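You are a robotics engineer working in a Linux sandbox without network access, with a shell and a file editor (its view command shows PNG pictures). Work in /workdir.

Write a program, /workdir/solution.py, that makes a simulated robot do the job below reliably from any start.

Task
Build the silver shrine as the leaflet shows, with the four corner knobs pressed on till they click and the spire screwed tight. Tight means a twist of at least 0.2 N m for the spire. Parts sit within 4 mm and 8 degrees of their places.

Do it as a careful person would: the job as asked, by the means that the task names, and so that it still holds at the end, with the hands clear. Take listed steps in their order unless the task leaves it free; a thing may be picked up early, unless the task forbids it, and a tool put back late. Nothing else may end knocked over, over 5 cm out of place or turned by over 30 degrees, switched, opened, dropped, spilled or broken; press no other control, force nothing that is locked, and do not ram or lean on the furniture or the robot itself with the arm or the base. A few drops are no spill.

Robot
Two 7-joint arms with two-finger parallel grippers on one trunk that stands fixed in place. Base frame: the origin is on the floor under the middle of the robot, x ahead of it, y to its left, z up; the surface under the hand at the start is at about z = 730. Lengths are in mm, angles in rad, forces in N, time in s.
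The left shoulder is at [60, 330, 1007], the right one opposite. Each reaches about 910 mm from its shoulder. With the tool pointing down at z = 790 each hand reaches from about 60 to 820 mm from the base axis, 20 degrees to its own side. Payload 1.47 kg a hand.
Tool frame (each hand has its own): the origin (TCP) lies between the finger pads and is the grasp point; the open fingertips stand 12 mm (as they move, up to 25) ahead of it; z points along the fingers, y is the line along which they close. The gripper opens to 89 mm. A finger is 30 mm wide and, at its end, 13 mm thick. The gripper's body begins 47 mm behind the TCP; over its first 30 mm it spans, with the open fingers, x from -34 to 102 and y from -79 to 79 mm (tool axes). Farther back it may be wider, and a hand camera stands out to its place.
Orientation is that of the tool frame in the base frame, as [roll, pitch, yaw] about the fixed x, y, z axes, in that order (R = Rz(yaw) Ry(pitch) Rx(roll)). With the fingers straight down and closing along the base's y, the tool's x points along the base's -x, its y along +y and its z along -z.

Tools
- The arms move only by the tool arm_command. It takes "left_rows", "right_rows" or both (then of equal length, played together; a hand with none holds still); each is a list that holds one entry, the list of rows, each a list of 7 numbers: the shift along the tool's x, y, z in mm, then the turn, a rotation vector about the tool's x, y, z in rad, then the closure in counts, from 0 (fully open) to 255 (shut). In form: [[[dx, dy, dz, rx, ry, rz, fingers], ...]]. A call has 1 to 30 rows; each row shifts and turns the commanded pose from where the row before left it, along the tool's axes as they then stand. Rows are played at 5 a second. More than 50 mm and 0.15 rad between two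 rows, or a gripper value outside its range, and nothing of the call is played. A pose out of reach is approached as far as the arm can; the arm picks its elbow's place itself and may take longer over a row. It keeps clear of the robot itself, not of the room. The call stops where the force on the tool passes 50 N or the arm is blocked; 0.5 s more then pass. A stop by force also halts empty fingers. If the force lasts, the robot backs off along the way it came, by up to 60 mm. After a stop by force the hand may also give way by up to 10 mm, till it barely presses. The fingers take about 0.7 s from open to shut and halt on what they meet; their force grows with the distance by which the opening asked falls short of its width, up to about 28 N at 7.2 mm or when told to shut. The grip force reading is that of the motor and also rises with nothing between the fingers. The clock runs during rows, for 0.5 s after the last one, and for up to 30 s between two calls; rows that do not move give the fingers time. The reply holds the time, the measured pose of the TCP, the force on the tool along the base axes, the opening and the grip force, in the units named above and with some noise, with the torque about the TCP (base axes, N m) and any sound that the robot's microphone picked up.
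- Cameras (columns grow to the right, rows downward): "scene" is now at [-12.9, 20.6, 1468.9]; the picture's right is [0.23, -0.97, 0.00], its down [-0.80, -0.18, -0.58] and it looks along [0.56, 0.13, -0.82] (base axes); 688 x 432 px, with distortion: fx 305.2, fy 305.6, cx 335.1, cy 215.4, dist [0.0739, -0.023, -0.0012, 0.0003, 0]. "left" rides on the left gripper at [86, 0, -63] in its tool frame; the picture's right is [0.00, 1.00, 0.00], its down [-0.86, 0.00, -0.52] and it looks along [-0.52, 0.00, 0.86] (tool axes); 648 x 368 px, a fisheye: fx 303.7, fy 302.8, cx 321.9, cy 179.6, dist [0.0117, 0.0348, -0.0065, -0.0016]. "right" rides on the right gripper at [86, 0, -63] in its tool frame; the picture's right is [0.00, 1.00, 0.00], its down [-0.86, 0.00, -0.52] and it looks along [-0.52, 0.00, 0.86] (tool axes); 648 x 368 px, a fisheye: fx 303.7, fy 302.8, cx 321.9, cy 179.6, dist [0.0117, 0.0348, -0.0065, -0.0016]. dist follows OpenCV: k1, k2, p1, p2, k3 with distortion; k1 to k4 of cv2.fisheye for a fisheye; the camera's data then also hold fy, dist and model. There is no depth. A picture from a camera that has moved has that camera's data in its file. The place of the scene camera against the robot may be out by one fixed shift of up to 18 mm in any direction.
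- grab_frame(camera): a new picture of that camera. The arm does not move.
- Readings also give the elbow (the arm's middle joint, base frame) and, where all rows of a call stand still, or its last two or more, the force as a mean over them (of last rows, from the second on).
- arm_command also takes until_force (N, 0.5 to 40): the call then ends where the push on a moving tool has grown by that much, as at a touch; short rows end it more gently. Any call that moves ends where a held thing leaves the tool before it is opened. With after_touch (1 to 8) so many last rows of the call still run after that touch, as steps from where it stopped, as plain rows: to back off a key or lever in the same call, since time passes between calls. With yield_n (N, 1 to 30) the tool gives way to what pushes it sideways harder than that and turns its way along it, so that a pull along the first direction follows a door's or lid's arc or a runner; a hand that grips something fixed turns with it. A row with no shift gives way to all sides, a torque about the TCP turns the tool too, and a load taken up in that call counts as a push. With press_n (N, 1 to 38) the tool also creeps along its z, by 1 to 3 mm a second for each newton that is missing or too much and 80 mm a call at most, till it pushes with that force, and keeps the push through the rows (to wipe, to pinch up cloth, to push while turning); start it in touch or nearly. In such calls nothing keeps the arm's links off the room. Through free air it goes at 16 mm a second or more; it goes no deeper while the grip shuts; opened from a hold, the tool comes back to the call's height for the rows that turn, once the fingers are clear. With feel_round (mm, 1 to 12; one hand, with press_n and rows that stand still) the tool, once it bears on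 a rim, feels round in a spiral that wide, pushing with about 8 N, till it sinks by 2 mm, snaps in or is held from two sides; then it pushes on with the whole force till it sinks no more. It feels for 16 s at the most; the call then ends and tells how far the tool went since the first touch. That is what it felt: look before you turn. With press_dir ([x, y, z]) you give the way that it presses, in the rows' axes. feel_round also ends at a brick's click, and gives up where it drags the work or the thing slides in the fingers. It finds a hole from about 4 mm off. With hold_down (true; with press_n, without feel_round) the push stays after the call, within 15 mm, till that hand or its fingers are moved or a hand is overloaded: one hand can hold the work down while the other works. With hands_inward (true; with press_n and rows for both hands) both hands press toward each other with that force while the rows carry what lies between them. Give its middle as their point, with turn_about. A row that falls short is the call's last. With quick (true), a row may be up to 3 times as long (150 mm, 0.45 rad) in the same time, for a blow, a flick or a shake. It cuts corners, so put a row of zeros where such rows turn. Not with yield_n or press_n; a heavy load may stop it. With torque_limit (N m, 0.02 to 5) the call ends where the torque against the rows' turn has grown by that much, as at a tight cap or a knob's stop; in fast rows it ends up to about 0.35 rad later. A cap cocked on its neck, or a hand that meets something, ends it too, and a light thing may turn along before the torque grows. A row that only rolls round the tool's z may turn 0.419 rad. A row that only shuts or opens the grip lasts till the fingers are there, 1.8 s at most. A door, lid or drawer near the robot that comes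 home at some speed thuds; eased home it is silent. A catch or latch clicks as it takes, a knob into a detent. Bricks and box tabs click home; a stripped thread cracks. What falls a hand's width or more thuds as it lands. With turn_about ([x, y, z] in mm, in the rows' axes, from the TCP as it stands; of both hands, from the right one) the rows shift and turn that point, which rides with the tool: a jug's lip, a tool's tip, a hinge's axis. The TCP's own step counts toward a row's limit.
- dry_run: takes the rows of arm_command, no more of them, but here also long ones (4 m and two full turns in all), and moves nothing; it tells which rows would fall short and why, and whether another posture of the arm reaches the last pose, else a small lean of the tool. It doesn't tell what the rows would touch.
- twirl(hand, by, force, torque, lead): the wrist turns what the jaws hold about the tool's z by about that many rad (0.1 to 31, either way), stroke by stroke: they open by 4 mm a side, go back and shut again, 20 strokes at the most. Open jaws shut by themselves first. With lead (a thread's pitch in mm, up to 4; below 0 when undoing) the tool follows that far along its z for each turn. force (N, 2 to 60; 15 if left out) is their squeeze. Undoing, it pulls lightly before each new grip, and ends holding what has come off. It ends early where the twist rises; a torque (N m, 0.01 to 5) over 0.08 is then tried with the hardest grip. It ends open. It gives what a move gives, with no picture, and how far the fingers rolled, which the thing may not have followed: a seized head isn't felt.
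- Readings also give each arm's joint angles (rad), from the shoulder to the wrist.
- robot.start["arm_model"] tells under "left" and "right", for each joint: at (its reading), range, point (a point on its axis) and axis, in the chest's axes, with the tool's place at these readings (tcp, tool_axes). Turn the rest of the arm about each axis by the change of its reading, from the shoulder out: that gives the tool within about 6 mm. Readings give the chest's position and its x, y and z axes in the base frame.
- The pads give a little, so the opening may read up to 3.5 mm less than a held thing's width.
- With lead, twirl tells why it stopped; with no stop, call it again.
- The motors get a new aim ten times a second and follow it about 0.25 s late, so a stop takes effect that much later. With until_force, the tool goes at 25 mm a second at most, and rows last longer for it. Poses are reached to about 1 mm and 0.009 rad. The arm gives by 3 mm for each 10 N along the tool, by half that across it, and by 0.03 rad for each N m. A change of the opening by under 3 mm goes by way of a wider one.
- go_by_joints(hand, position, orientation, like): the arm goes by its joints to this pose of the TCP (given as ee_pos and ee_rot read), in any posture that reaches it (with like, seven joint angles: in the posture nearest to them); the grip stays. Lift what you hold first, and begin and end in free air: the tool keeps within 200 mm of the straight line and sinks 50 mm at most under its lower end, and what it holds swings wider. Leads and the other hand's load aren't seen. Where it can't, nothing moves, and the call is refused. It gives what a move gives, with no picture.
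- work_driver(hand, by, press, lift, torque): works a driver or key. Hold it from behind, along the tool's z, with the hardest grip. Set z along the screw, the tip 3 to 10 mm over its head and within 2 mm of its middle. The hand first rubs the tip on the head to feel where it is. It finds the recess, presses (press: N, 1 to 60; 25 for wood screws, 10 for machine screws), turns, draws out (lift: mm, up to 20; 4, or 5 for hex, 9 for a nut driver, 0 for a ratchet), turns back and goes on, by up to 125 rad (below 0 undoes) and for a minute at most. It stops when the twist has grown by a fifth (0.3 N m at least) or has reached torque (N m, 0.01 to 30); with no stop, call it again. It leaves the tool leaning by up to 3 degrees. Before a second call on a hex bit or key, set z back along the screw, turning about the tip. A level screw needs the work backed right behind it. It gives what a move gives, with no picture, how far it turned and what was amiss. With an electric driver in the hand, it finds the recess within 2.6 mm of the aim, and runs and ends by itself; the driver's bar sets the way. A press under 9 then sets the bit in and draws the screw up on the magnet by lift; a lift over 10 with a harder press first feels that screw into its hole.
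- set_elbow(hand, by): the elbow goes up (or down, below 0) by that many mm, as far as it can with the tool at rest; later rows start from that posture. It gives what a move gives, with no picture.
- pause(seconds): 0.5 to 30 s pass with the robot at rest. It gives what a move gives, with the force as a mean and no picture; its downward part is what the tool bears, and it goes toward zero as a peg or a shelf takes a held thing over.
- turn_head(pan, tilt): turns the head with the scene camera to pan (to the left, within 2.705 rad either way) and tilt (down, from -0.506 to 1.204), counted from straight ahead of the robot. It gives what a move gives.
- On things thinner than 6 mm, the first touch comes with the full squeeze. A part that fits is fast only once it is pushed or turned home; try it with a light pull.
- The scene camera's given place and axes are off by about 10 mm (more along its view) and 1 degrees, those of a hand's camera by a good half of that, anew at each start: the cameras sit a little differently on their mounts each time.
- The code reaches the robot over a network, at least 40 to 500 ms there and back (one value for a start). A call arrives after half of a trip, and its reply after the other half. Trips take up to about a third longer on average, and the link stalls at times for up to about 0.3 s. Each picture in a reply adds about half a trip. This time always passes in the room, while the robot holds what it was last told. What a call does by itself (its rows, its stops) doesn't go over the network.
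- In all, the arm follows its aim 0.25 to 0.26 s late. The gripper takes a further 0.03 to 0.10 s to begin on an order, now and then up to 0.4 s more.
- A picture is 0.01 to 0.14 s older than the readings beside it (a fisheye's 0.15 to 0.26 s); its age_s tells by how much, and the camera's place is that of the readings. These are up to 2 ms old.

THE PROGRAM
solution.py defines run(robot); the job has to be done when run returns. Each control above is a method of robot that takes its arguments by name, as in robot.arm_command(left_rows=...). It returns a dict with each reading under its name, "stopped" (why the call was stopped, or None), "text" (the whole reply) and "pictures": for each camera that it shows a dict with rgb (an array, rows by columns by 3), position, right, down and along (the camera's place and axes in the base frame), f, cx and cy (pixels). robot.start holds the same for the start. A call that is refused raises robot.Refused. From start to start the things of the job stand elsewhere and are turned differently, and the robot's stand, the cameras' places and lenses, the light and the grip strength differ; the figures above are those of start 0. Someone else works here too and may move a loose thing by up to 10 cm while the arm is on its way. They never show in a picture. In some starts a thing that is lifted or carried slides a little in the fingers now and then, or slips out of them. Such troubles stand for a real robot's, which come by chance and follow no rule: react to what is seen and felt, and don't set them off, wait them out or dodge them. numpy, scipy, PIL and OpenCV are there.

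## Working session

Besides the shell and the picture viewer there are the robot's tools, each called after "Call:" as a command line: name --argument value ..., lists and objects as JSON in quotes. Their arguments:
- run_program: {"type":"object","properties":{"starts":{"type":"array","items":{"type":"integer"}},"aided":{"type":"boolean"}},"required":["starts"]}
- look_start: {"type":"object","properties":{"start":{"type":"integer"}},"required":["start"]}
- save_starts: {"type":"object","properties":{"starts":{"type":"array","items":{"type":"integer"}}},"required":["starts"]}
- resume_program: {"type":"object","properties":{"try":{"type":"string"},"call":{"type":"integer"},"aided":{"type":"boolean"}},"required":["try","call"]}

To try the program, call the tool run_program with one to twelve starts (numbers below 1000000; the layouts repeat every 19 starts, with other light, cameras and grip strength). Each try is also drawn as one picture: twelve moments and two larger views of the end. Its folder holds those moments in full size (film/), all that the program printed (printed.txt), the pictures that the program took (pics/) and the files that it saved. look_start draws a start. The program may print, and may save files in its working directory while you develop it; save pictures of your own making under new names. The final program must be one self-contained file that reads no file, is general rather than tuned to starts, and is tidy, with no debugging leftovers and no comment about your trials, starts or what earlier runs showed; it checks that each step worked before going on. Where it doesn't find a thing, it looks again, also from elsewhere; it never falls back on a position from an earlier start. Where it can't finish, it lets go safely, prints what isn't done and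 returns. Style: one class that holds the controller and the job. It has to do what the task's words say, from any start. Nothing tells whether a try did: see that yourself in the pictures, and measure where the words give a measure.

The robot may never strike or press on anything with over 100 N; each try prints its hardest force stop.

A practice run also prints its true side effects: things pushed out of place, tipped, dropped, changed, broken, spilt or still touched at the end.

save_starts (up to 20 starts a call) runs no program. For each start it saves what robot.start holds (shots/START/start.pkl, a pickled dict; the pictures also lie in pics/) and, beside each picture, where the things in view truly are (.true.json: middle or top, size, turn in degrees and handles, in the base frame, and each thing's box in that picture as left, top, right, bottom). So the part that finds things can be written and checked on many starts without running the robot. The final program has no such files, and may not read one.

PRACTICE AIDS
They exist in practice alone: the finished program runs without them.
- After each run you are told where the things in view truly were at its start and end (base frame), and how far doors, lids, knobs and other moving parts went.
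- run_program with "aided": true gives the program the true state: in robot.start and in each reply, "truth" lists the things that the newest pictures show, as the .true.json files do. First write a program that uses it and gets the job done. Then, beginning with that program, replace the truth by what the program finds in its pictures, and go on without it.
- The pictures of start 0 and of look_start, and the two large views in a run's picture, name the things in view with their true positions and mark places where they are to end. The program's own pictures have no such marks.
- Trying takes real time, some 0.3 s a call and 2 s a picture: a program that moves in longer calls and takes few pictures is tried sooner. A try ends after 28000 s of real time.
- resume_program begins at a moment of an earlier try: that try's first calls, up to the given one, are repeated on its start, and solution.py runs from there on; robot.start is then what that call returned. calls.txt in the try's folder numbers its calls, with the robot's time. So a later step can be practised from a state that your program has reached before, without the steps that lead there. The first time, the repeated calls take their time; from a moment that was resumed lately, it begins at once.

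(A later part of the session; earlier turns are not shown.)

View /tmp/sheet.png

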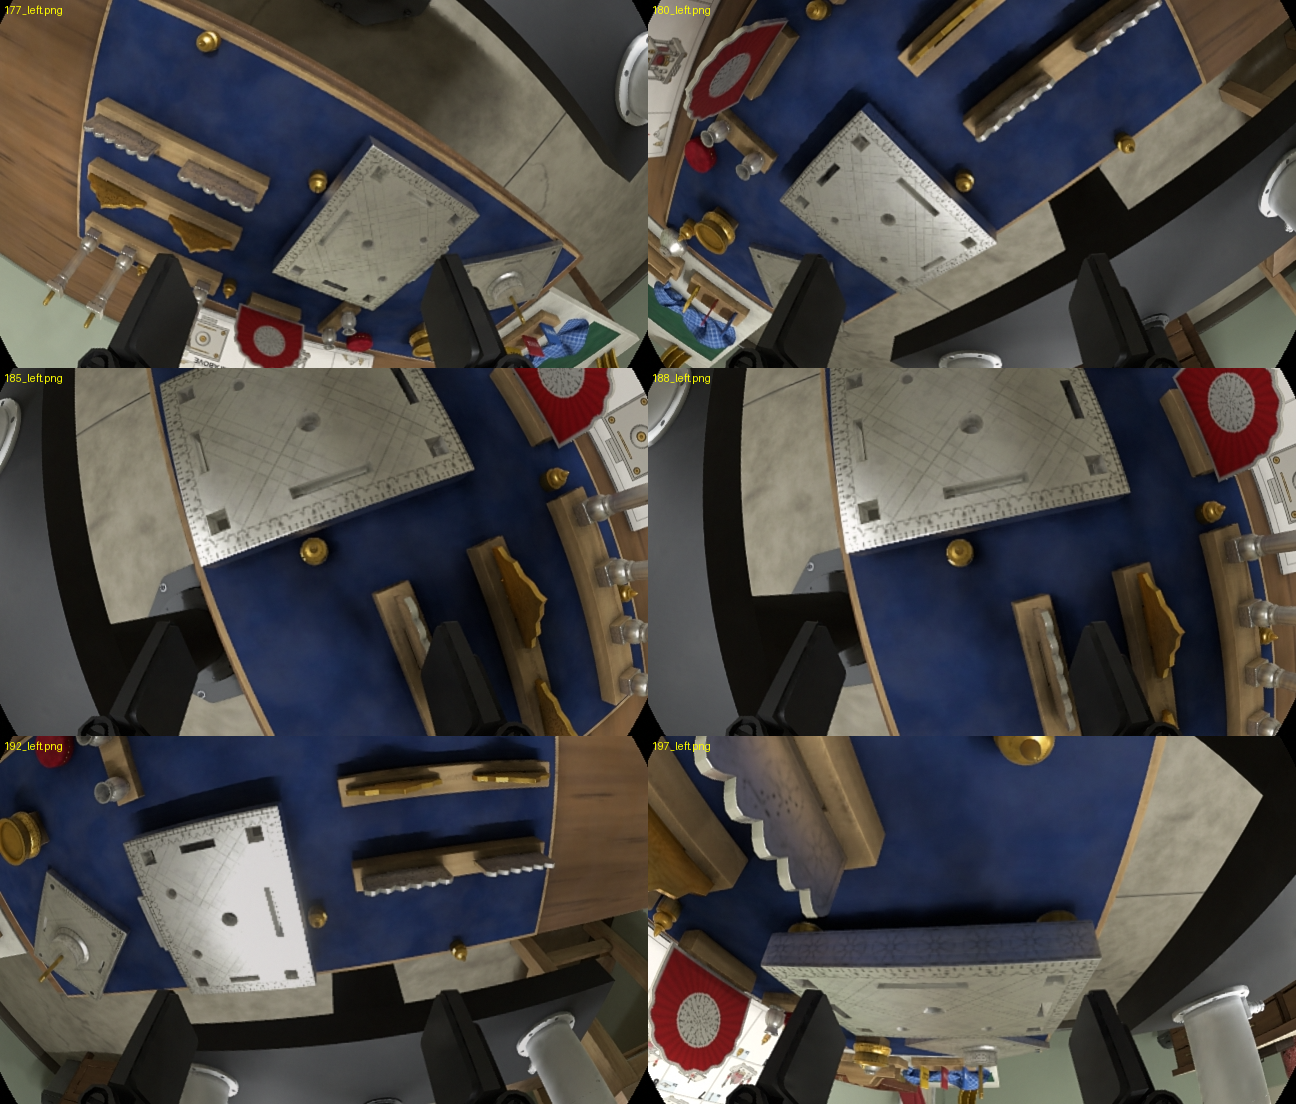

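```bash
cd /workdir; cp final.py solution.py; cp final.py data/final_045.py; python3 -m py_compile solution.py; md5sum solution.py; awk 'length>120' solution.py | wc -l; tail -4 solution.py
```

```text
ca093201cbcb3eb1d1e2bd366bec2705  solution.py
0


def run(robot):
    ShrineBuilder(robot).run()
```

Call:
run_program --starts '[235,236,237,238,239,240,241,242,243,244]'

```text
start 235: the program ran to its end; ended at 2139 s after 1200 calls; force stops 0; side effects: none; picture: runs/045_start235/film.png
truly, at the start (base frame, mm): shrine platform middle [501.0, -48.0, 763.0], turned -90.0 degrees; pillar middle [672.0, -203.0, 820.0], turned -90.0 degrees; pillar middle [672.0, -258.0, 820.0], turned -90.0 degrees; pillar middle [672.0, -313.0, 820.0], turned -90.0 degrees; pillar middle [672.0, -368.0, 820.0], turned -90.0 degrees; railing middle [492.0, -233.0, 772.0], turned -90.0 degrees; railing middle [492.0, -343.0, 772.0], turned -90.0 degrees; red arch middle [682.0, -93.0, 802.0], turned -90.0 degrees; lotus seat middle [632.0, 167.0, 768.0], turned -90.0 degrees; velvet cushion middle [637.0, 77.0, 754.0], turned -90.0 degrees; little vase middle [630.0, 4.0, 769.0], turned -90.0 degrees; little vase middle [684.0, 4.0, 769.0], turned -90.0 degrees; canopy middle [464.0, 221.0, 788.0], turned -124.0 degrees; shrine dome middle [619.0, 286.0, 766.0], turned 12.0 degrees; gable middle [572.0, -233.0, 778.0], turned -90.0 degrees; gable middle [572.0, -343.0, 778.0], turned -90.0 degrees
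truly, at the end (base frame, mm): shrine platform middle [502.0, -48.0, 763.0], turned -90.0 degrees; pillar middle [461.0, -123.0, 836.0], turned 180.0 degrees; pillar middle [461.0, 27.0, 836.0], turned -90.0 degrees; railing middle [514.0, -123.0, 788.0], turned 0.0 degrees; lotus seat middle [522.0, -48.0, 788.0], turned 105.0 degrees; velvet cushion middle [521.0, -47.0, 810.0], turned -120.0 degrees; little vase middle [471.0, -12.0, 791.0], turned 0.0 degrees; little vase middle [472.0, -84.0, 791.0], turned 166.0 degrees; canopy middle [514.0, -48.0, 929.0], turned 90.0 degrees; shrine dome middle [513.0, -48.0, 943.0], turned -31.0 degrees; gable middle [566.0, -49.0, 911.0], turned -90.0 degrees; gable middle [462.0, -48.0, 911.0], turned -89.0 degrees; corner knob middle [461.0, 27.0, 913.0], turned -101.0 degrees; corner knob middle [566.0, -123.0, 913.0], turned 151.0 degrees; corner knob middle [565.0, 27.0, 913.0], turned -135.0 degrees; corner knob middle [461.0, -123.0, 913.0], turned -123.0 degrees

start 236: the program ran to its end; ended at 2630 s after 1267 calls; force stops 2, the hardest at 55 N; side effects: none; picture: runs/045_start236/film.png
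truly, at the start (base frame, mm): shrine platform middle [501.0, 52.0, 763.0], turned -90.0 degrees; pillar middle [672.0, -103.0, 820.0], turned -90.0 degrees; pillar middle [672.0, -158.0, 820.0], turned -90.0 degrees; pillar middle [672.0, -213.0, 820.0], turned -90.0 degrees; pillar middle [672.0, -268.0, 820.0], turned -90.0 degrees; railing middle [492.0, -133.0, 772.0], turned -90.0 degrees; railing middle [492.0, -243.0, 772.0], turned -90.0 degrees; red arch middle [682.0, 7.0, 802.0], turned -90.0 degrees; lotus seat middle [632.0, 267.0, 768.0], turned -90.0 degrees; velvet cushion middle [711.0, 289.0, 754.0], turned 150.0 degrees; little vase middle [630.0, 105.0, 769.0], turned -90.0 degrees; little vase middle [684.0, 105.0, 769.0], turned -90.0 degrees; canopy middle [484.0, 278.0, 788.0], turned -176.0 degrees; shrine dome middle [579.0, 418.0, 766.0], turned 113.0 degrees; gable middle [572.0, -133.0, 778.0], turned -90.0 degrees; gable middle [572.0, -243.0, 778.0], turned -90.0 degrees
truly, at the end (base frame, mm): shrine platform middle [503.0, 52.0, 763.0], turned -90.0 degrees; pillar middle [462.0, -23.0, 836.0], turned 180.0 degrees; pillar middle [463.0, 127.0, 836.0], turned -90.0 degrees; railing middle [515.0, 127.0, 788.0], turned 0.0 degrees; lotus seat middle [522.0, 52.0, 788.0], turned 90.0 degrees; velvet cushion middle [522.0, 53.0, 810.0], turned 139.0 degrees; little vase middle [472.0, 16.0, 791.0], turned 149.0 degrees; little vase middle [473.0, 88.0, 791.0], turned -136.0 degrees; canopy middle [514.0, 52.0, 929.0], turned 89.0 degrees; shrine dome middle [515.0, 52.0, 943.0], turned 159.0 degrees; gable middle [566.0, 51.0, 911.0], turned -91.0 degrees; gable middle [462.0, 53.0, 911.0], turned -91.0 degrees; corner knob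 middle [566.0, -24.0, 913.0], turned 69.0 degrees; corner knob middle [567.0, 126.0, 913.0], turned 9.0 degrees; corner knob middle [463.0, 127.0, 913.0], turned -167.0 degrees; corner knob middle [462.0, -23.0, 913.0], turned 21.0 degrees
Trouble: the left hand was stopped on its way: stopped in row 7 (left hand): the force on the tool passed its limit at 55 N (the readings are from after the stop); the commanded pose is now the measured one
Trouble: the left hand was stopped on its way: stopped in row 7 (left hand): the force on the tool passed its limit at 53 N (the readings are from after the stop); the commanded pose is now the measured one

start 237: the program ran to its end; ended at 1712 s after 1063 calls; force stops 0; side effects: none; picture: runs/045_start237/film.png
truly, at the start (base frame, mm): shrine platform middle [401.0, 92.0, 763.0], turned -90.0 degrees; pillar middle [573.0, -62.0, 820.0], turned -90.0 degrees; pillar middle [573.0, -117.0, 820.0], turned -90.0 degrees; pillar middle [573.0, -172.0, 820.0], turned -90.0 degrees; pillar middle [574.0, -227.0, 820.0], turned -90.0 degrees; railing middle [393.0, -93.0, 772.0], turned -90.0 degrees; railing middle [394.0, -203.0, 772.0], turned -90.0 degrees; red arch middle [582.0, 48.0, 802.0], turned -90.0 degrees; lotus seat middle [530.0, 308.0, 768.0], turned -90.0 degrees; velvet cushion middle [536.0, 37.0, 754.0], turned 138.0 degrees; little vase middle [529.0, 145.0, 769.0], turned -90.0 degrees; little vase middle [583.0, 146.0, 769.0], turned -90.0 degrees; canopy middle [390.0, 332.0, 788.0], turned -90.0 degrees; shrine dome middle [585.0, 478.0, 760.0], turned -32.0 degrees; gable middle [473.0, -92.0, 778.0], turned -90.0 degrees; gable middle [474.0, -202.0, 778.0], turned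 -90.0 degrees
truly, at the end (base frame, mm): shrine platform middle [402.0, 92.0, 763.0], turned -90.0 degrees; pillar middle [361.0, 168.0, 836.0], turned 0.0 degrees; pillar middle [360.0, 17.0, 836.0], turned 0.0 degrees; railing middle [412.0, 167.0, 788.0], turned 0.0 degrees; lotus seat middle [421.0, 93.0, 788.0], turned 90.0 degrees; little vase middle [371.0, 128.0, 791.0], turned 0.0 degrees; little vase middle [371.0, 56.0, 791.0], turned 150.0 degrees; canopy middle [412.0, 93.0, 929.0], turned 90.0 degrees; shrine dome middle [412.0, 93.0, 943.0], turned 20.0 degrees; gable middle [360.0, 93.0, 911.0], turned -90.0 degrees; gable middle [464.0, 93.0, 911.0], turned -90.0 degrees; corner knob middle [360.0, 17.0, 913.0], turned 161.0 degrees; corner knob middle [361.0, 167.0, 913.0], turned -169.0 degrees; corner knob middle [465.0, 17.0, 913.0], turned -174.0 degrees; corner knob middle [465.0, 167.0, 913.0], turned -133.0 degrees; spire middle [412.0, 93.0, 985.0], turned 115.0 degrees

start 238: the program ran to its end; ended at 2373 s after 1286 calls; force stops 0; side effects: none; picture: runs/045_start238/film.png
truly, at the start (base frame, mm): shrine platform middle [377.0, 91.0, 763.0], turned 174.0 degrees; pillar middle [572.0, -53.0, 820.0], turned -90.0 degrees; pillar middle [572.0, -108.0, 820.0], turned -90.0 degrees; pillar middle [572.0, -163.0, 820.0], turned -90.0 degrees; pillar middle [572.0, -218.0, 820.0], turned -90.0 degrees; railing middle [392.0, -83.0, 772.0], turned -90.0 degrees; railing middle [392.0, -193.0, 772.0], turned -90.0 degrees; red arch middle [582.0, 57.0, 802.0], turned -90.0 degrees; lotus seat middle [532.0, 317.0, 768.0], turned -90.0 degrees; velvet cushion middle [655.0, 368.0, 747.0], turned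 70.0 degrees; little vase middle [530.0, 155.0, 769.0], turned -90.0 degrees; little vase middle [584.0, 155.0, 769.0], turned -90.0 degrees; canopy middle [392.0, 342.0, 788.0], turned -90.0 degrees; shrine dome middle [525.0, 242.0, 766.0], turned -97.0 degrees; gable middle [472.0, -83.0, 778.0], turned -90.0 degrees; gable middle [472.0, -193.0, 778.0], turned -90.0 degrees
truly, at the end (base frame, mm): shrine platform middle [377.0, 91.0, 763.0], turned 174.0 degrees; pillar middle [307.0, 141.0, 836.0], turned -96.0 degrees; pillar middle [295.0, 37.0, 836.0], turned -6.0 degrees; railing middle [302.0, 88.0, 788.0], turned -96.0 degrees; canopy middle [376.0, 81.0, 929.0], turned -7.0 degrees; shrine dome middle [376.0, 81.0, 943.0], turned -103.0 degrees; gable middle [382.0, 132.0, 911.0], turned -7.0 degrees; gable middle [370.0, 29.0, 911.0], turned 173.0 degrees; corner knob middle [445.0, 20.0, 913.0], turned -163.0 degrees; corner knob middle [457.0, 124.0, 913.0], turned -97.0 degrees; corner knob middle [307.0, 141.0, 913.0], turned -16.0 degrees; corner knob middle [295.0, 37.0, 913.0], turned -21.0 degrees; spire middle [376.0, 81.0, 985.0], turned -77.0 degrees; blue name plate middle [417.0, 605.0, 766.0], turned -90.0 degrees; red name plate middle [465.0, 605.0, 766.0], turned -90.0 degrees; yellow name plate middle [513.0, 605.0, 766.0], turned -90.0 degrees
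Trouble: the left hand was stopped on its way: stopped in row 5 (left hand): the held thing left the tool; the commanded pose is now the measured one
Trouble: the hand finds no way to the canopy

start 239: the program ran to its end; ended at 2722 s after 1417 calls; force stops 0; side effects: none; picture: runs/045_start239/film.png
truly, at the start (base frame, mm): shrine platform middle [419.0, 7.0, 763.0], turned -114.0 degrees; pillar middle [617.0, -150.0, 820.0], turned -90.0 degrees; pillar middle [617.0, -205.0, 820.0], turned -90.0 degrees; pillar middle [617.0, -260.0, 820.0], turned -90.0 degrees; pillar middle [617.0, -315.0, 820.0], turned -90.0 degrees; railing middle [437.0, -179.0, 772.0], turned -90.0 degrees; railing middle [437.0, -289.0, 772.0], turned -90.0 degrees; red arch middle [628.0, -40.0, 802.0], turned -90.0 degrees; lotus seat middle [579.0, 220.0, 768.0], turned -90.0 degrees; velvet cushion middle [678.0, 261.0, 754.0], turned 166.0 degrees; little vase middle [576.0, 58.0, 769.0], turned -90.0 degrees; little vase middle [630.0, 57.0, 769.0], turned -90.0 degrees; canopy middle [439.0, 246.0, 788.0], turned -90.0 degrees; shrine dome middle [612.0, 369.0, 766.0], turned -15.0 degrees; gable middle [517.0, -180.0, 778.0], turned -90.0 degrees; gable middle [517.0, -290.0, 778.0], turned -90.0 degrees
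truly, at the end (base frame, mm): shrine platform middle [419.0, 7.0, 763.0], turned -114.0 degrees; pillar middle [351.0, -45.0, 836.0], turned -24.0 degrees; pillar middle [412.0, 92.0, 836.0], turned -114.0 degrees; pillar middle [507.0, 50.0, 836.0], turned -114.0 degrees; pillar middle [447.0, -87.0, 836.0], turned -24.0 degrees; railing middle [459.0, 71.0, 788.0], turned -23.0 degrees; railing middle [399.0, -66.0, 788.0], turned -24.0 degrees; lotus seat middle [437.0, -1.0, 788.0], turned 110.0 degrees; little vase middle [377.0, -13.0, 791.0], turned -84.0 degrees; little vase middle [405.0, 52.0, 791.0], turned -142.0 degrees; canopy middle [429.0, 3.0, 929.0], turned -114.0 degrees; shrine dome middle [429.0, 4.0, 943.0], turned 29.0 degrees; gable middle [382.0, 25.0, 911.0], turned 66.0 degrees; gable middle [477.0, -18.0, 911.0], turned 66.0 degrees; corner knob middle [507.0, 50.0, 913.0], turned 70.0 degrees; corner knob middle [412.0, 92.0, 913.0], turned 91.0 degrees
Trouble: the right hand was stopped on its way: stopped (right hand): the held thing left the tool; the commanded pose is now the measured one

start 240: the program ran to its end; ended at 2331 s after 1532 calls; force stops 0; side effects: none; picture: runs/045_start240/film.png
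truly, at the start (base frame, mm): shrine platform middle [448.0, -13.0, 763.0], turned -91.0 degrees; pillar middle [616.0, -171.0, 820.0], turned -91.0 degrees; pillar middle [615.0, -226.0, 820.0], turned -91.0 degrees; pillar middle [615.0, -281.0, 820.0], turned -91.0 degrees; pillar middle [614.0, -336.0, 820.0], turned -91.0 degrees; railing middle [436.0, -198.0, 772.0], turned -91.0 degrees; railing middle [434.0, -308.0, 772.0], turned -91.0 degrees; red arch middle [628.0, -61.0, 802.0], turned -91.0 degrees; lotus seat middle [582.0, 200.0, 768.0], turned -91.0 degrees; velvet cushion middle [586.0, 109.0, 754.0], turned -91.0 degrees; little vase middle [577.0, 37.0, 769.0], turned -91.0 degrees; little vase middle [631.0, 36.0, 769.0], turned -91.0 degrees; canopy middle [399.0, 225.0, 788.0], turned -89.0 degrees; shrine dome middle [606.0, 321.0, 766.0], turned -15.0 degrees; gable middle [516.0, -199.0, 778.0], turned -91.0 degrees; gable middle [514.0, -309.0, 778.0], turned -91.0 degrees
truly, at the end (base frame, mm): shrine platform middle [448.0, -13.0, 763.0], turned -91.0 degrees; pillar middle [406.0, -88.0, 836.0], turned 180.0 degrees; pillar middle [408.0, 62.0, 836.0], turned -1.0 degrees; pillar middle [512.0, 61.0, 836.0], turned -91.0 degrees; railing middle [460.0, 62.0, 788.0], turned -1.0 degrees; lotus seat middle [467.0, -13.0, 788.0], turned 104.0 degrees; little vase middle [418.0, 23.0, 791.0], turned -1.0 degrees; little vase middle [417.0, -49.0, 791.0], turned -61.0 degrees; canopy middle [460.0, -13.0, 929.0], turned -91.0 degrees; shrine dome middle [460.0, -12.0, 943.0], turned -55.0 degrees; gable middle [407.0, -12.0, 911.0], turned 89.0 degrees; gable middle [512.0, -14.0, 911.0], turned 88.0 degrees; corner knob middle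 [512.0, 61.0, 913.0], turned -120.0 degrees; corner knob middle [408.0, 62.0, 913.0], turned 172.0 degrees; corner knob middle [406.0, -88.0, 913.0], turned 82.0 degrees; corner knob middle [510.0, -89.0, 913.0], turned -8.0 degrees
Trouble: the spire is not on its rod
Trouble: the spire was not found
Trouble: the spire was not found
Trouble: the spire was not found
Trouble: the spire was not found
Trouble: the spire was not found
Trouble: the spire was not found
Trouble: the spire was not found
Trouble: the spire was not found
Trouble: the spire was not found
Trouble: the spire was not found
Trouble: the spire was not found
Not done: spire, spire tight

start 241: the program ran to its end; ended at 1953 s after 1123 calls; force stops 0; side effects: none; picture: runs/045_start241/film.png
truly, at the start (base frame, mm): shrine platform middle [351.0, 52.0, 763.0], turned -90.0 degrees; pillar middle [522.0, -103.0, 820.0], turned -90.0 degrees; pillar middle [522.0, -158.0, 820.0], turned -90.0 degrees; pillar middle [522.0, -213.0, 820.0], turned -90.0 degrees; pillar middle [522.0, -268.0, 820.0], turned -90.0 degrees; railing middle [342.0, -133.0, 772.0], turned -90.0 degrees; railing middle [342.0, -243.0, 772.0], turned -90.0 degrees; red arch middle [532.0, 7.0, 802.0], turned -90.0 degrees; lotus seat middle [482.0, 267.0, 768.0], turned -90.0 degrees; velvet cushion middle [533.0, 399.0, 754.0], turned 106.0 degrees; little vase middle [480.0, 105.0, 769.0], turned -90.0 degrees; little vase middle [534.0, 105.0, 769.0], turned -90.0 degrees; canopy middle [322.0, 319.0, 788.0], turned -84.0 degrees; shrine dome middle [602.0, 312.0, 760.0], turned 9.0 degrees; gable middle [422.0, -133.0, 778.0], turned -90.0 degrees; gable middle [422.0, -243.0,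 778.0], turned -90.0 degrees
truly, at the end (base frame, mm): shrine platform middle [352.0, 52.0, 763.0], turned -90.0 degrees; pillar middle [311.0, -23.0, 836.0], turned -90.0 degrees; pillar middle [312.0, 128.0, 836.0], turned -90.0 degrees; lotus seat middle [372.0, 52.0, 788.0], turned 105.0 degrees; little vase middle [321.0, 16.0, 791.0], turned 149.0 degrees; little vase middle [322.0, 88.0, 791.0], turned -119.0 degrees; canopy middle [363.0, 53.0, 929.0], turned -90.0 degrees; shrine dome middle [363.0, 53.0, 943.0], turned -23.0 degrees; gable middle [311.0, 52.0, 911.0], turned 90.0 degrees; gable middle [415.0, 53.0, 911.0], turned 90.0 degrees; corner knob middle [311.0, -23.0, 913.0], turned -33.0 degrees; corner knob middle [415.0, -23.0, 913.0], turned 40.0 degrees; corner knob middle [312.0, 128.0, 913.0], turned -40.0 degrees; corner knob middle [416.0, 127.0, 913.0], turned 136.0 degrees; spire middle [363.0, 53.0, 985.0], turned -31.0 degrees; blue name plate middle [367.0, 555.0, 766.0], turned -90.0 degrees

start 242: the program ran to its end; ended at 1808 s after 1131 calls; force stops 0; side effects: none; picture: runs/045_start242/film.png
truly, at the start (base frame, mm): shrine platform middle [451.0, 102.0, 763.0], turned -90.0 degrees; pillar middle [622.0, -53.0, 820.0], turned -90.0 degrees; pillar middle [622.0, -108.0, 820.0], turned -90.0 degrees; pillar middle [622.0, -163.0, 820.0], turned -90.0 degrees; pillar middle [622.0, -218.0, 820.0], turned -90.0 degrees; railing middle [442.0, -83.0, 772.0], turned -90.0 degrees; railing middle [442.0, -193.0, 772.0], turned -90.0 degrees; red arch middle [632.0, 57.0, 802.0], turned -90.0 degrees; lotus seat middle [582.0, 317.0, 768.0], turned -90.0 degrees; velvet cushion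 middle [664.0, 337.0, 754.0], turned -122.0 degrees; little vase middle [580.0, 154.0, 769.0], turned -90.0 degrees; little vase middle [634.0, 154.0, 769.0], turned -90.0 degrees; canopy middle [412.0, 315.0, 788.0], turned -161.0 degrees; shrine dome middle [535.0, 490.0, 759.0], turned -149.0 degrees; gable middle [522.0, -83.0, 778.0], turned -90.0 degrees; gable middle [522.0, -193.0, 778.0], turned -90.0 degrees
truly, at the end (base frame, mm): shrine platform middle [452.0, 102.0, 763.0], turned -90.0 degrees; pillar middle [411.0, 177.0, 836.0], turned -87.0 degrees; pillar middle [410.0, 27.0, 836.0], turned 0.0 degrees; railing middle [463.0, 178.0, 788.0], turned 0.0 degrees; lotus seat middle [471.0, 102.0, 788.0], turned 89.0 degrees; little vase middle [421.0, 66.0, 791.0], turned 150.0 degrees; little vase middle [421.0, 138.0, 791.0], turned -136.0 degrees; canopy middle [462.0, 102.0, 929.0], turned 90.0 degrees; shrine dome middle [462.0, 101.0, 943.0], turned -86.0 degrees; gable middle [410.0, 102.0, 911.0], turned -90.0 degrees; gable middle [514.0, 101.0, 911.0], turned -90.0 degrees; corner knob middle [515.0, 178.0, 913.0], turned 170.0 degrees; corner knob middle [410.0, 27.0, 913.0], turned 124.0 degrees; corner knob middle [514.0, 27.0, 913.0], turned 170.0 degrees; corner knob middle [411.0, 177.0, 913.0], turned -2.0 degrees; spire middle [462.0, 102.0, 985.0], turned -118.0 degrees

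start 243: the program ran to its end; ended at 2357 s after 1347 calls; force stops 0; side effects: none; picture: runs/045_start243/film.png
truly, at the start (base frame, mm): shrine platform middle [342.0, 112.0, 763.0], turned -90.0 degrees; pillar middle [514.0, -42.0, 820.0], turned -90.0 degrees; pillar middle [515.0, -97.0, 820.0], turned -90.0 degrees; pillar middle [515.0, -152.0, 820.0], turned -90.0 degrees; pillar middle [515.0, -207.0, 820.0], turned -90.0 degrees; railing middle [334.0, -73.0, 772.0], turned -90.0 degrees; railing middle [335.0, -183.0, 772.0], turned -90.0 degrees; red arch middle [524.0, 68.0, 802.0], turned -90.0 degrees; lotus seat middle [472.0, 327.0, 768.0], turned -90.0 degrees; velvet cushion middle [538.0, 231.0, 754.0], turned 63.0 degrees; little vase middle [471.0, 165.0, 769.0], turned -90.0 degrees; little vase middle [525.0, 165.0, 769.0], turned -90.0 degrees; canopy middle [304.0, 311.0, 788.0], turned -173.0 degrees; shrine dome middle [462.0, 422.0, 766.0], turned -90.0 degrees; gable middle [414.0, -73.0, 778.0], turned -90.0 degrees; gable middle [415.0, -183.0, 778.0], turned -90.0 degrees
truly, at the end (base frame, mm): shrine platform middle [344.0, 111.0, 763.0], turned -90.0 degrees; pillar middle [408.0, 186.0, 836.0], turned 0.0 degrees; pillar middle [303.0, 36.0, 836.0], turned 0.0 degrees; pillar middle [304.0, 186.0, 836.0], turned 0.0 degrees; pillar middle [407.0, 35.0, 836.0], turned 0.0 degrees; railing middle [355.0, 186.0, 788.0], turned -1.0 degrees; lotus seat middle [363.0, 110.0, 788.0], turned 89.0 degrees; little vase middle [313.0, 147.0, 791.0], turned -1.0 degrees; little vase middle [313.0, 75.0, 791.0], turned 149.0 degrees; canopy middle [356.0, 110.0, 929.0], turned 90.0 degrees;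 shrine dome middle [356.0, 110.0, 943.0], turned -133.0 degrees; gable middle [304.0, 110.0, 911.0], turned -90.0 degrees; gable middle [408.0, 109.0, 911.0], turned 90.0 degrees; corner knob middle [303.0, 36.0, 913.0], turned -15.0 degrees; corner knob middle [408.0, 186.0, 913.0], turned 33.0 degrees; corner knob middle [303.0, 186.0, 913.0], turned 152.0 degrees
Trouble: the right hand was stopped on its way: stopped (right hand): the held thing left the tool; the commanded pose is now the measured one
Trouble: the left hand was stopped on its way: stopped (left hand): the held thing left the tool; the commanded pose is now the measured one

start 244: the program ran to its end; ended at 2271 s after 1273 calls; force stops 0; side effects: none; picture: runs/045_start244/film.png
truly, at the start (base frame, mm): shrine platform middle [444.0, -14.0, 763.0], turned -89.0 degrees; pillar middle [667.0, -181.0, 820.0], turned -90.0 degrees; pillar middle [668.0, -236.0, 820.0], turned -90.0 degrees; pillar middle [668.0, -291.0, 820.0], turned -90.0 degrees; pillar middle [668.0, -346.0, 820.0], turned -90.0 degrees; railing middle [487.0, -212.0, 772.0], turned -90.0 degrees; railing middle [488.0, -322.0, 772.0], turned -90.0 degrees; red arch middle [677.0, -71.0, 802.0], turned -90.0 degrees; lotus seat middle [625.0, 189.0, 768.0], turned -90.0 degrees; velvet cushion middle [596.0, -66.0, 754.0], turned -16.0 degrees; little vase middle [624.0, 26.0, 769.0], turned -90.0 degrees; little vase middle [678.0, 26.0, 769.0], turned -90.0 degrees; canopy middle [466.0, 248.0, 788.0], turned 2.0 degrees; shrine dome middle [673.0, 285.0, 766.0], turned 177.0 degrees; gable middle [567.0, -212.0, 778.0], turned -90.0 degrees; gable middle [568.0, -322.0, 778.0],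 turned -90.0 degrees
truly, at the end (base frame, mm): shrine platform middle [445.0, -14.0, 763.0], turned -89.0 degrees; pillar middle [403.0, 61.0, 836.0], turned 1.0 degrees; pillar middle [405.0, -90.0, 836.0], turned -89.0 degrees; lotus seat middle [465.0, -13.0, 788.0], turned 106.0 degrees; little vase middle [414.0, 21.0, 791.0], turned -30.0 degrees; little vase middle [414.0, -51.0, 791.0], turned 168.0 degrees; canopy middle [456.0, -14.0, 929.0], turned -89.0 degrees; shrine dome middle [455.0, -14.0, 943.0], turned 132.0 degrees; gable middle [404.0, -16.0, 911.0], turned -89.0 degrees; gable middle [508.0, -14.0, 911.0], turned -89.0 degrees; corner knob middle [405.0, -90.0, 913.0], turned 18.0 degrees; corner knob middle [403.0, 61.0, 913.0], turned 84.0 degrees; corner knob middle [510.0, -88.0, 913.0], turned 62.0 degrees; corner knob middle [507.0, 62.0, 913.0], turned 88.0 degrees; spire middle [456.0, -14.0, 985.0], turned 22.0 degrees; blue name plate middle [517.0, 455.0, 766.0], turned -90.0 degrees
Trouble: the cushion could not be gripped
Trouble: the cushion was not found
Trouble: the spire was not found
```

```bash
cd /workdir; md5sum solution.py data/final_045.py; python3 - <<'EOF'
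from PIL import Image, ImageDraw
import glob,os,json,numpy as np
S=list(range(235,245))
sheet=Image.new('RGB',(4*480,3*400))
for i,s in enumerate(S):
    f=sorted(glob.glob(f'runs/045_start{s}/film/*.png'))[-1]
    im=Image.open(f).convert('RGB').crop((170,60,470,310)).resize((480,400),Image.LANCZOS)
    ImageDraw.Draw(im).text((4,4),str(s),fill=(255,255,0))
    sheet.paste(im,((i%4)*480,(i//4)*400))
sheet.save('/tmp/ends.png')
EOF
for s in 235 236 237 238 239 240 241 242 243 244; do echo $s twirls $(grep -c twirl runs/045_start$s/calls.txt) last: $(grep twirl runs/045_start$s/calls.txt | tail -1); done
```

```text
ca093201cbcb3eb1d1e2bd366bec2705  solution.py
ca093201cbcb3eb1d1e2bd366bec2705  data/final_045.py
235 twirls 6 last: 1189 2118.8 s twirl
236 twirls 6 last: 1257 2608.1 s twirl
237 twirls 6 last: 1054 1693.9 s twirl
238 twirls 6 last: 1275 2353.1 s twirl
239 twirls 6 last: 1407 2702.0 s twirl
240 twirls 0 last:
241 twirls 6 last: 1114 1934.3 s twirl
242 twirls 6 last: 1122 1790.0 s twirl
243 twirls 6 last: 1338 2338.9 s twirl
244 twirls 6 last: 1264 2250.4 s twirl
```

View /tmp/ends.png

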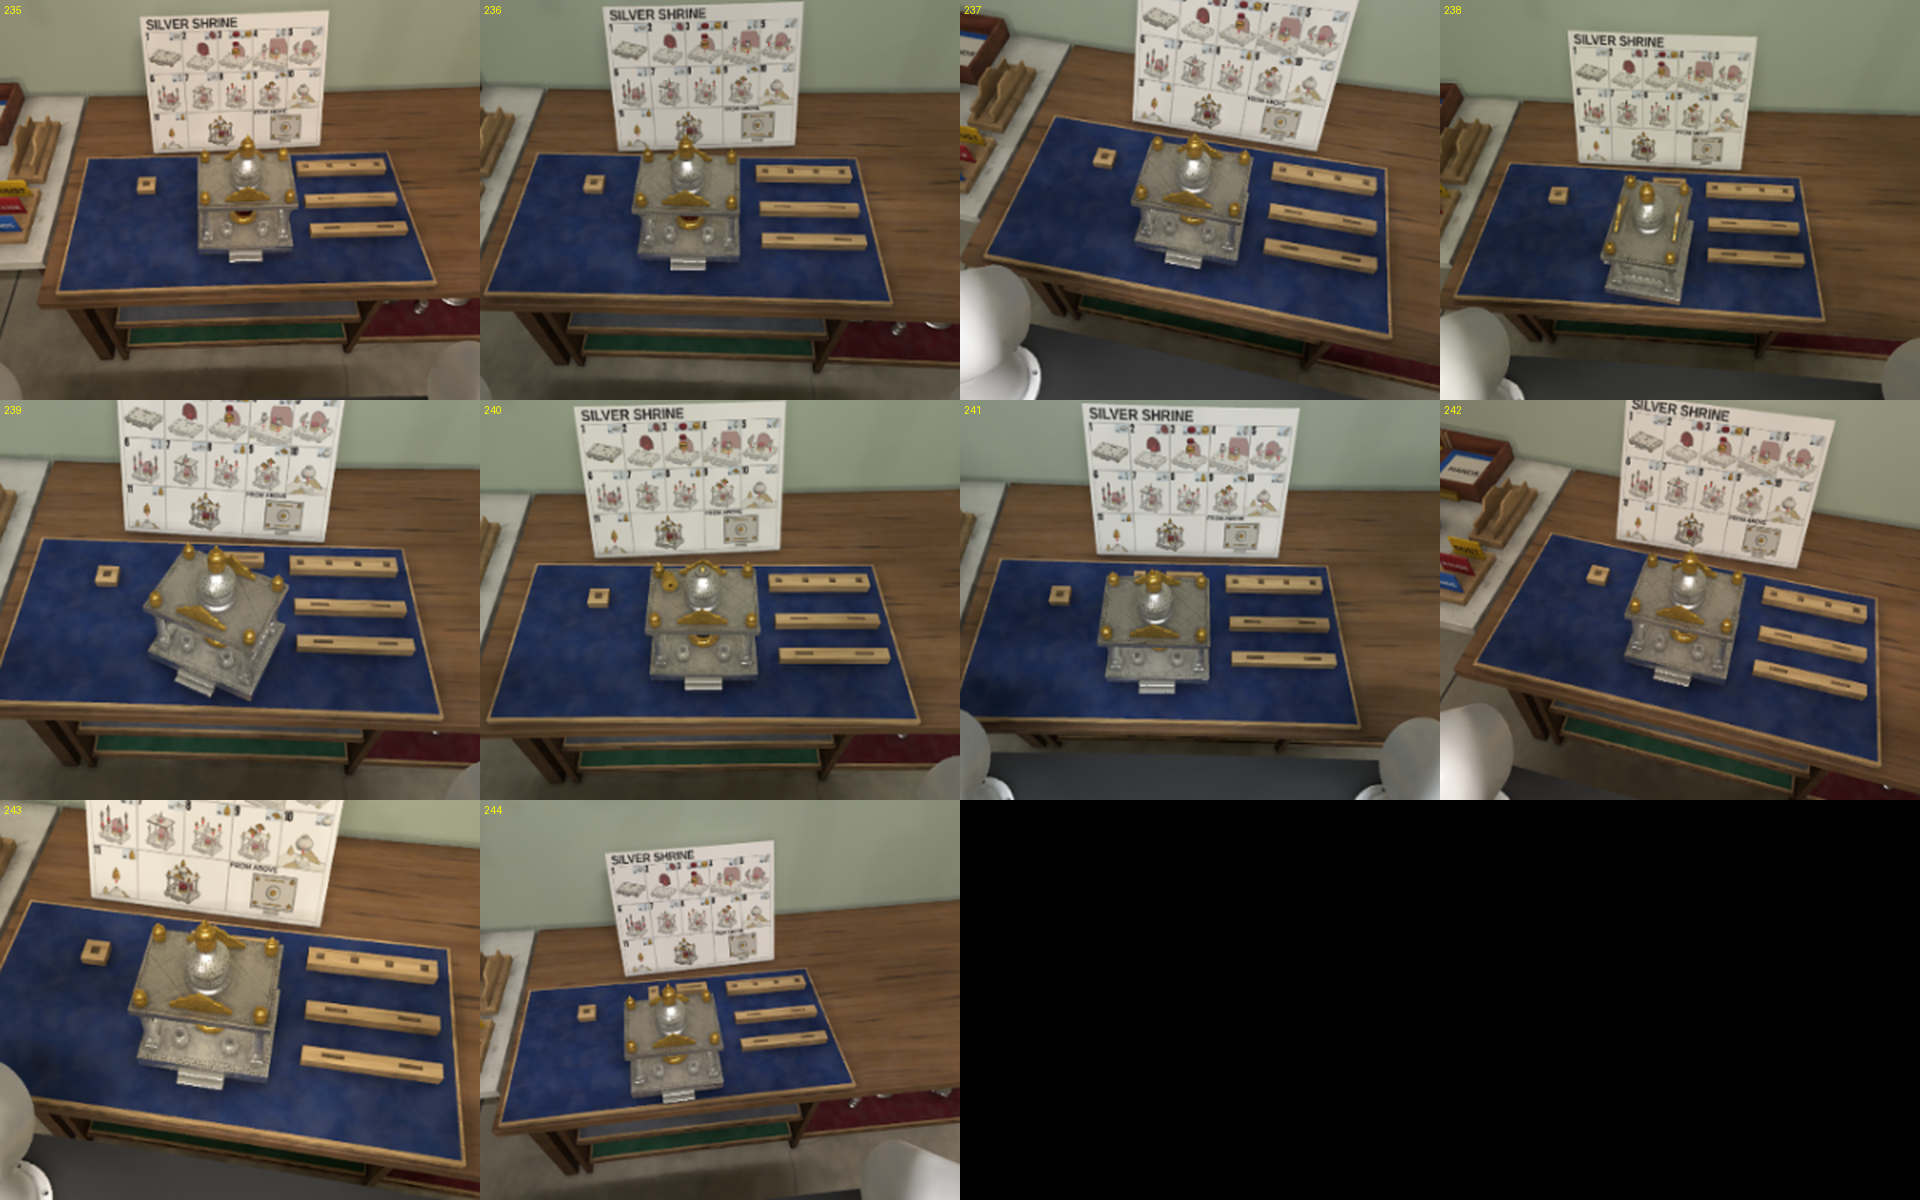

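View /workdir/runs/045_start240/film.png

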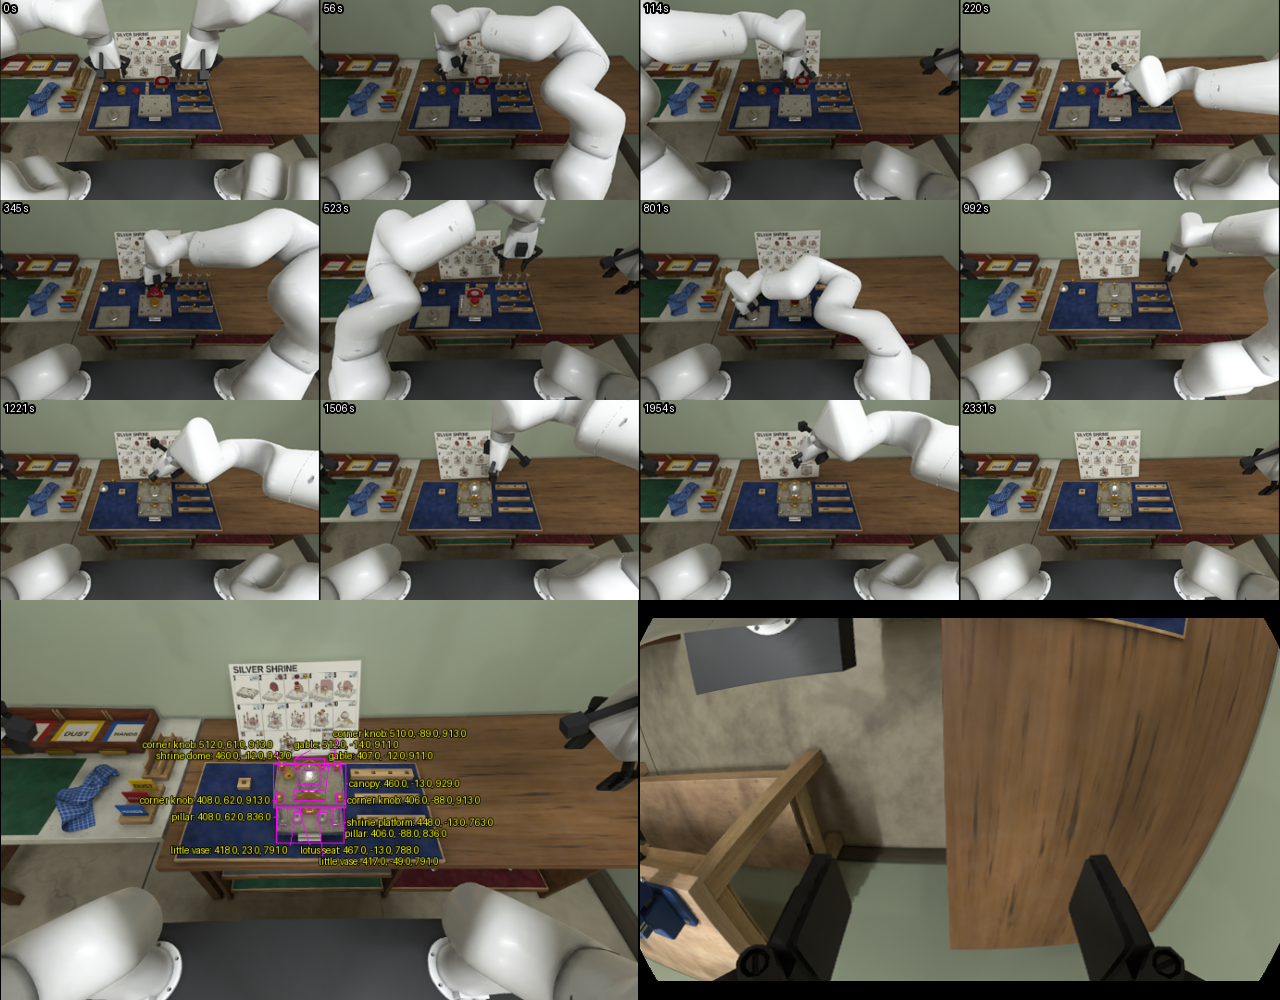

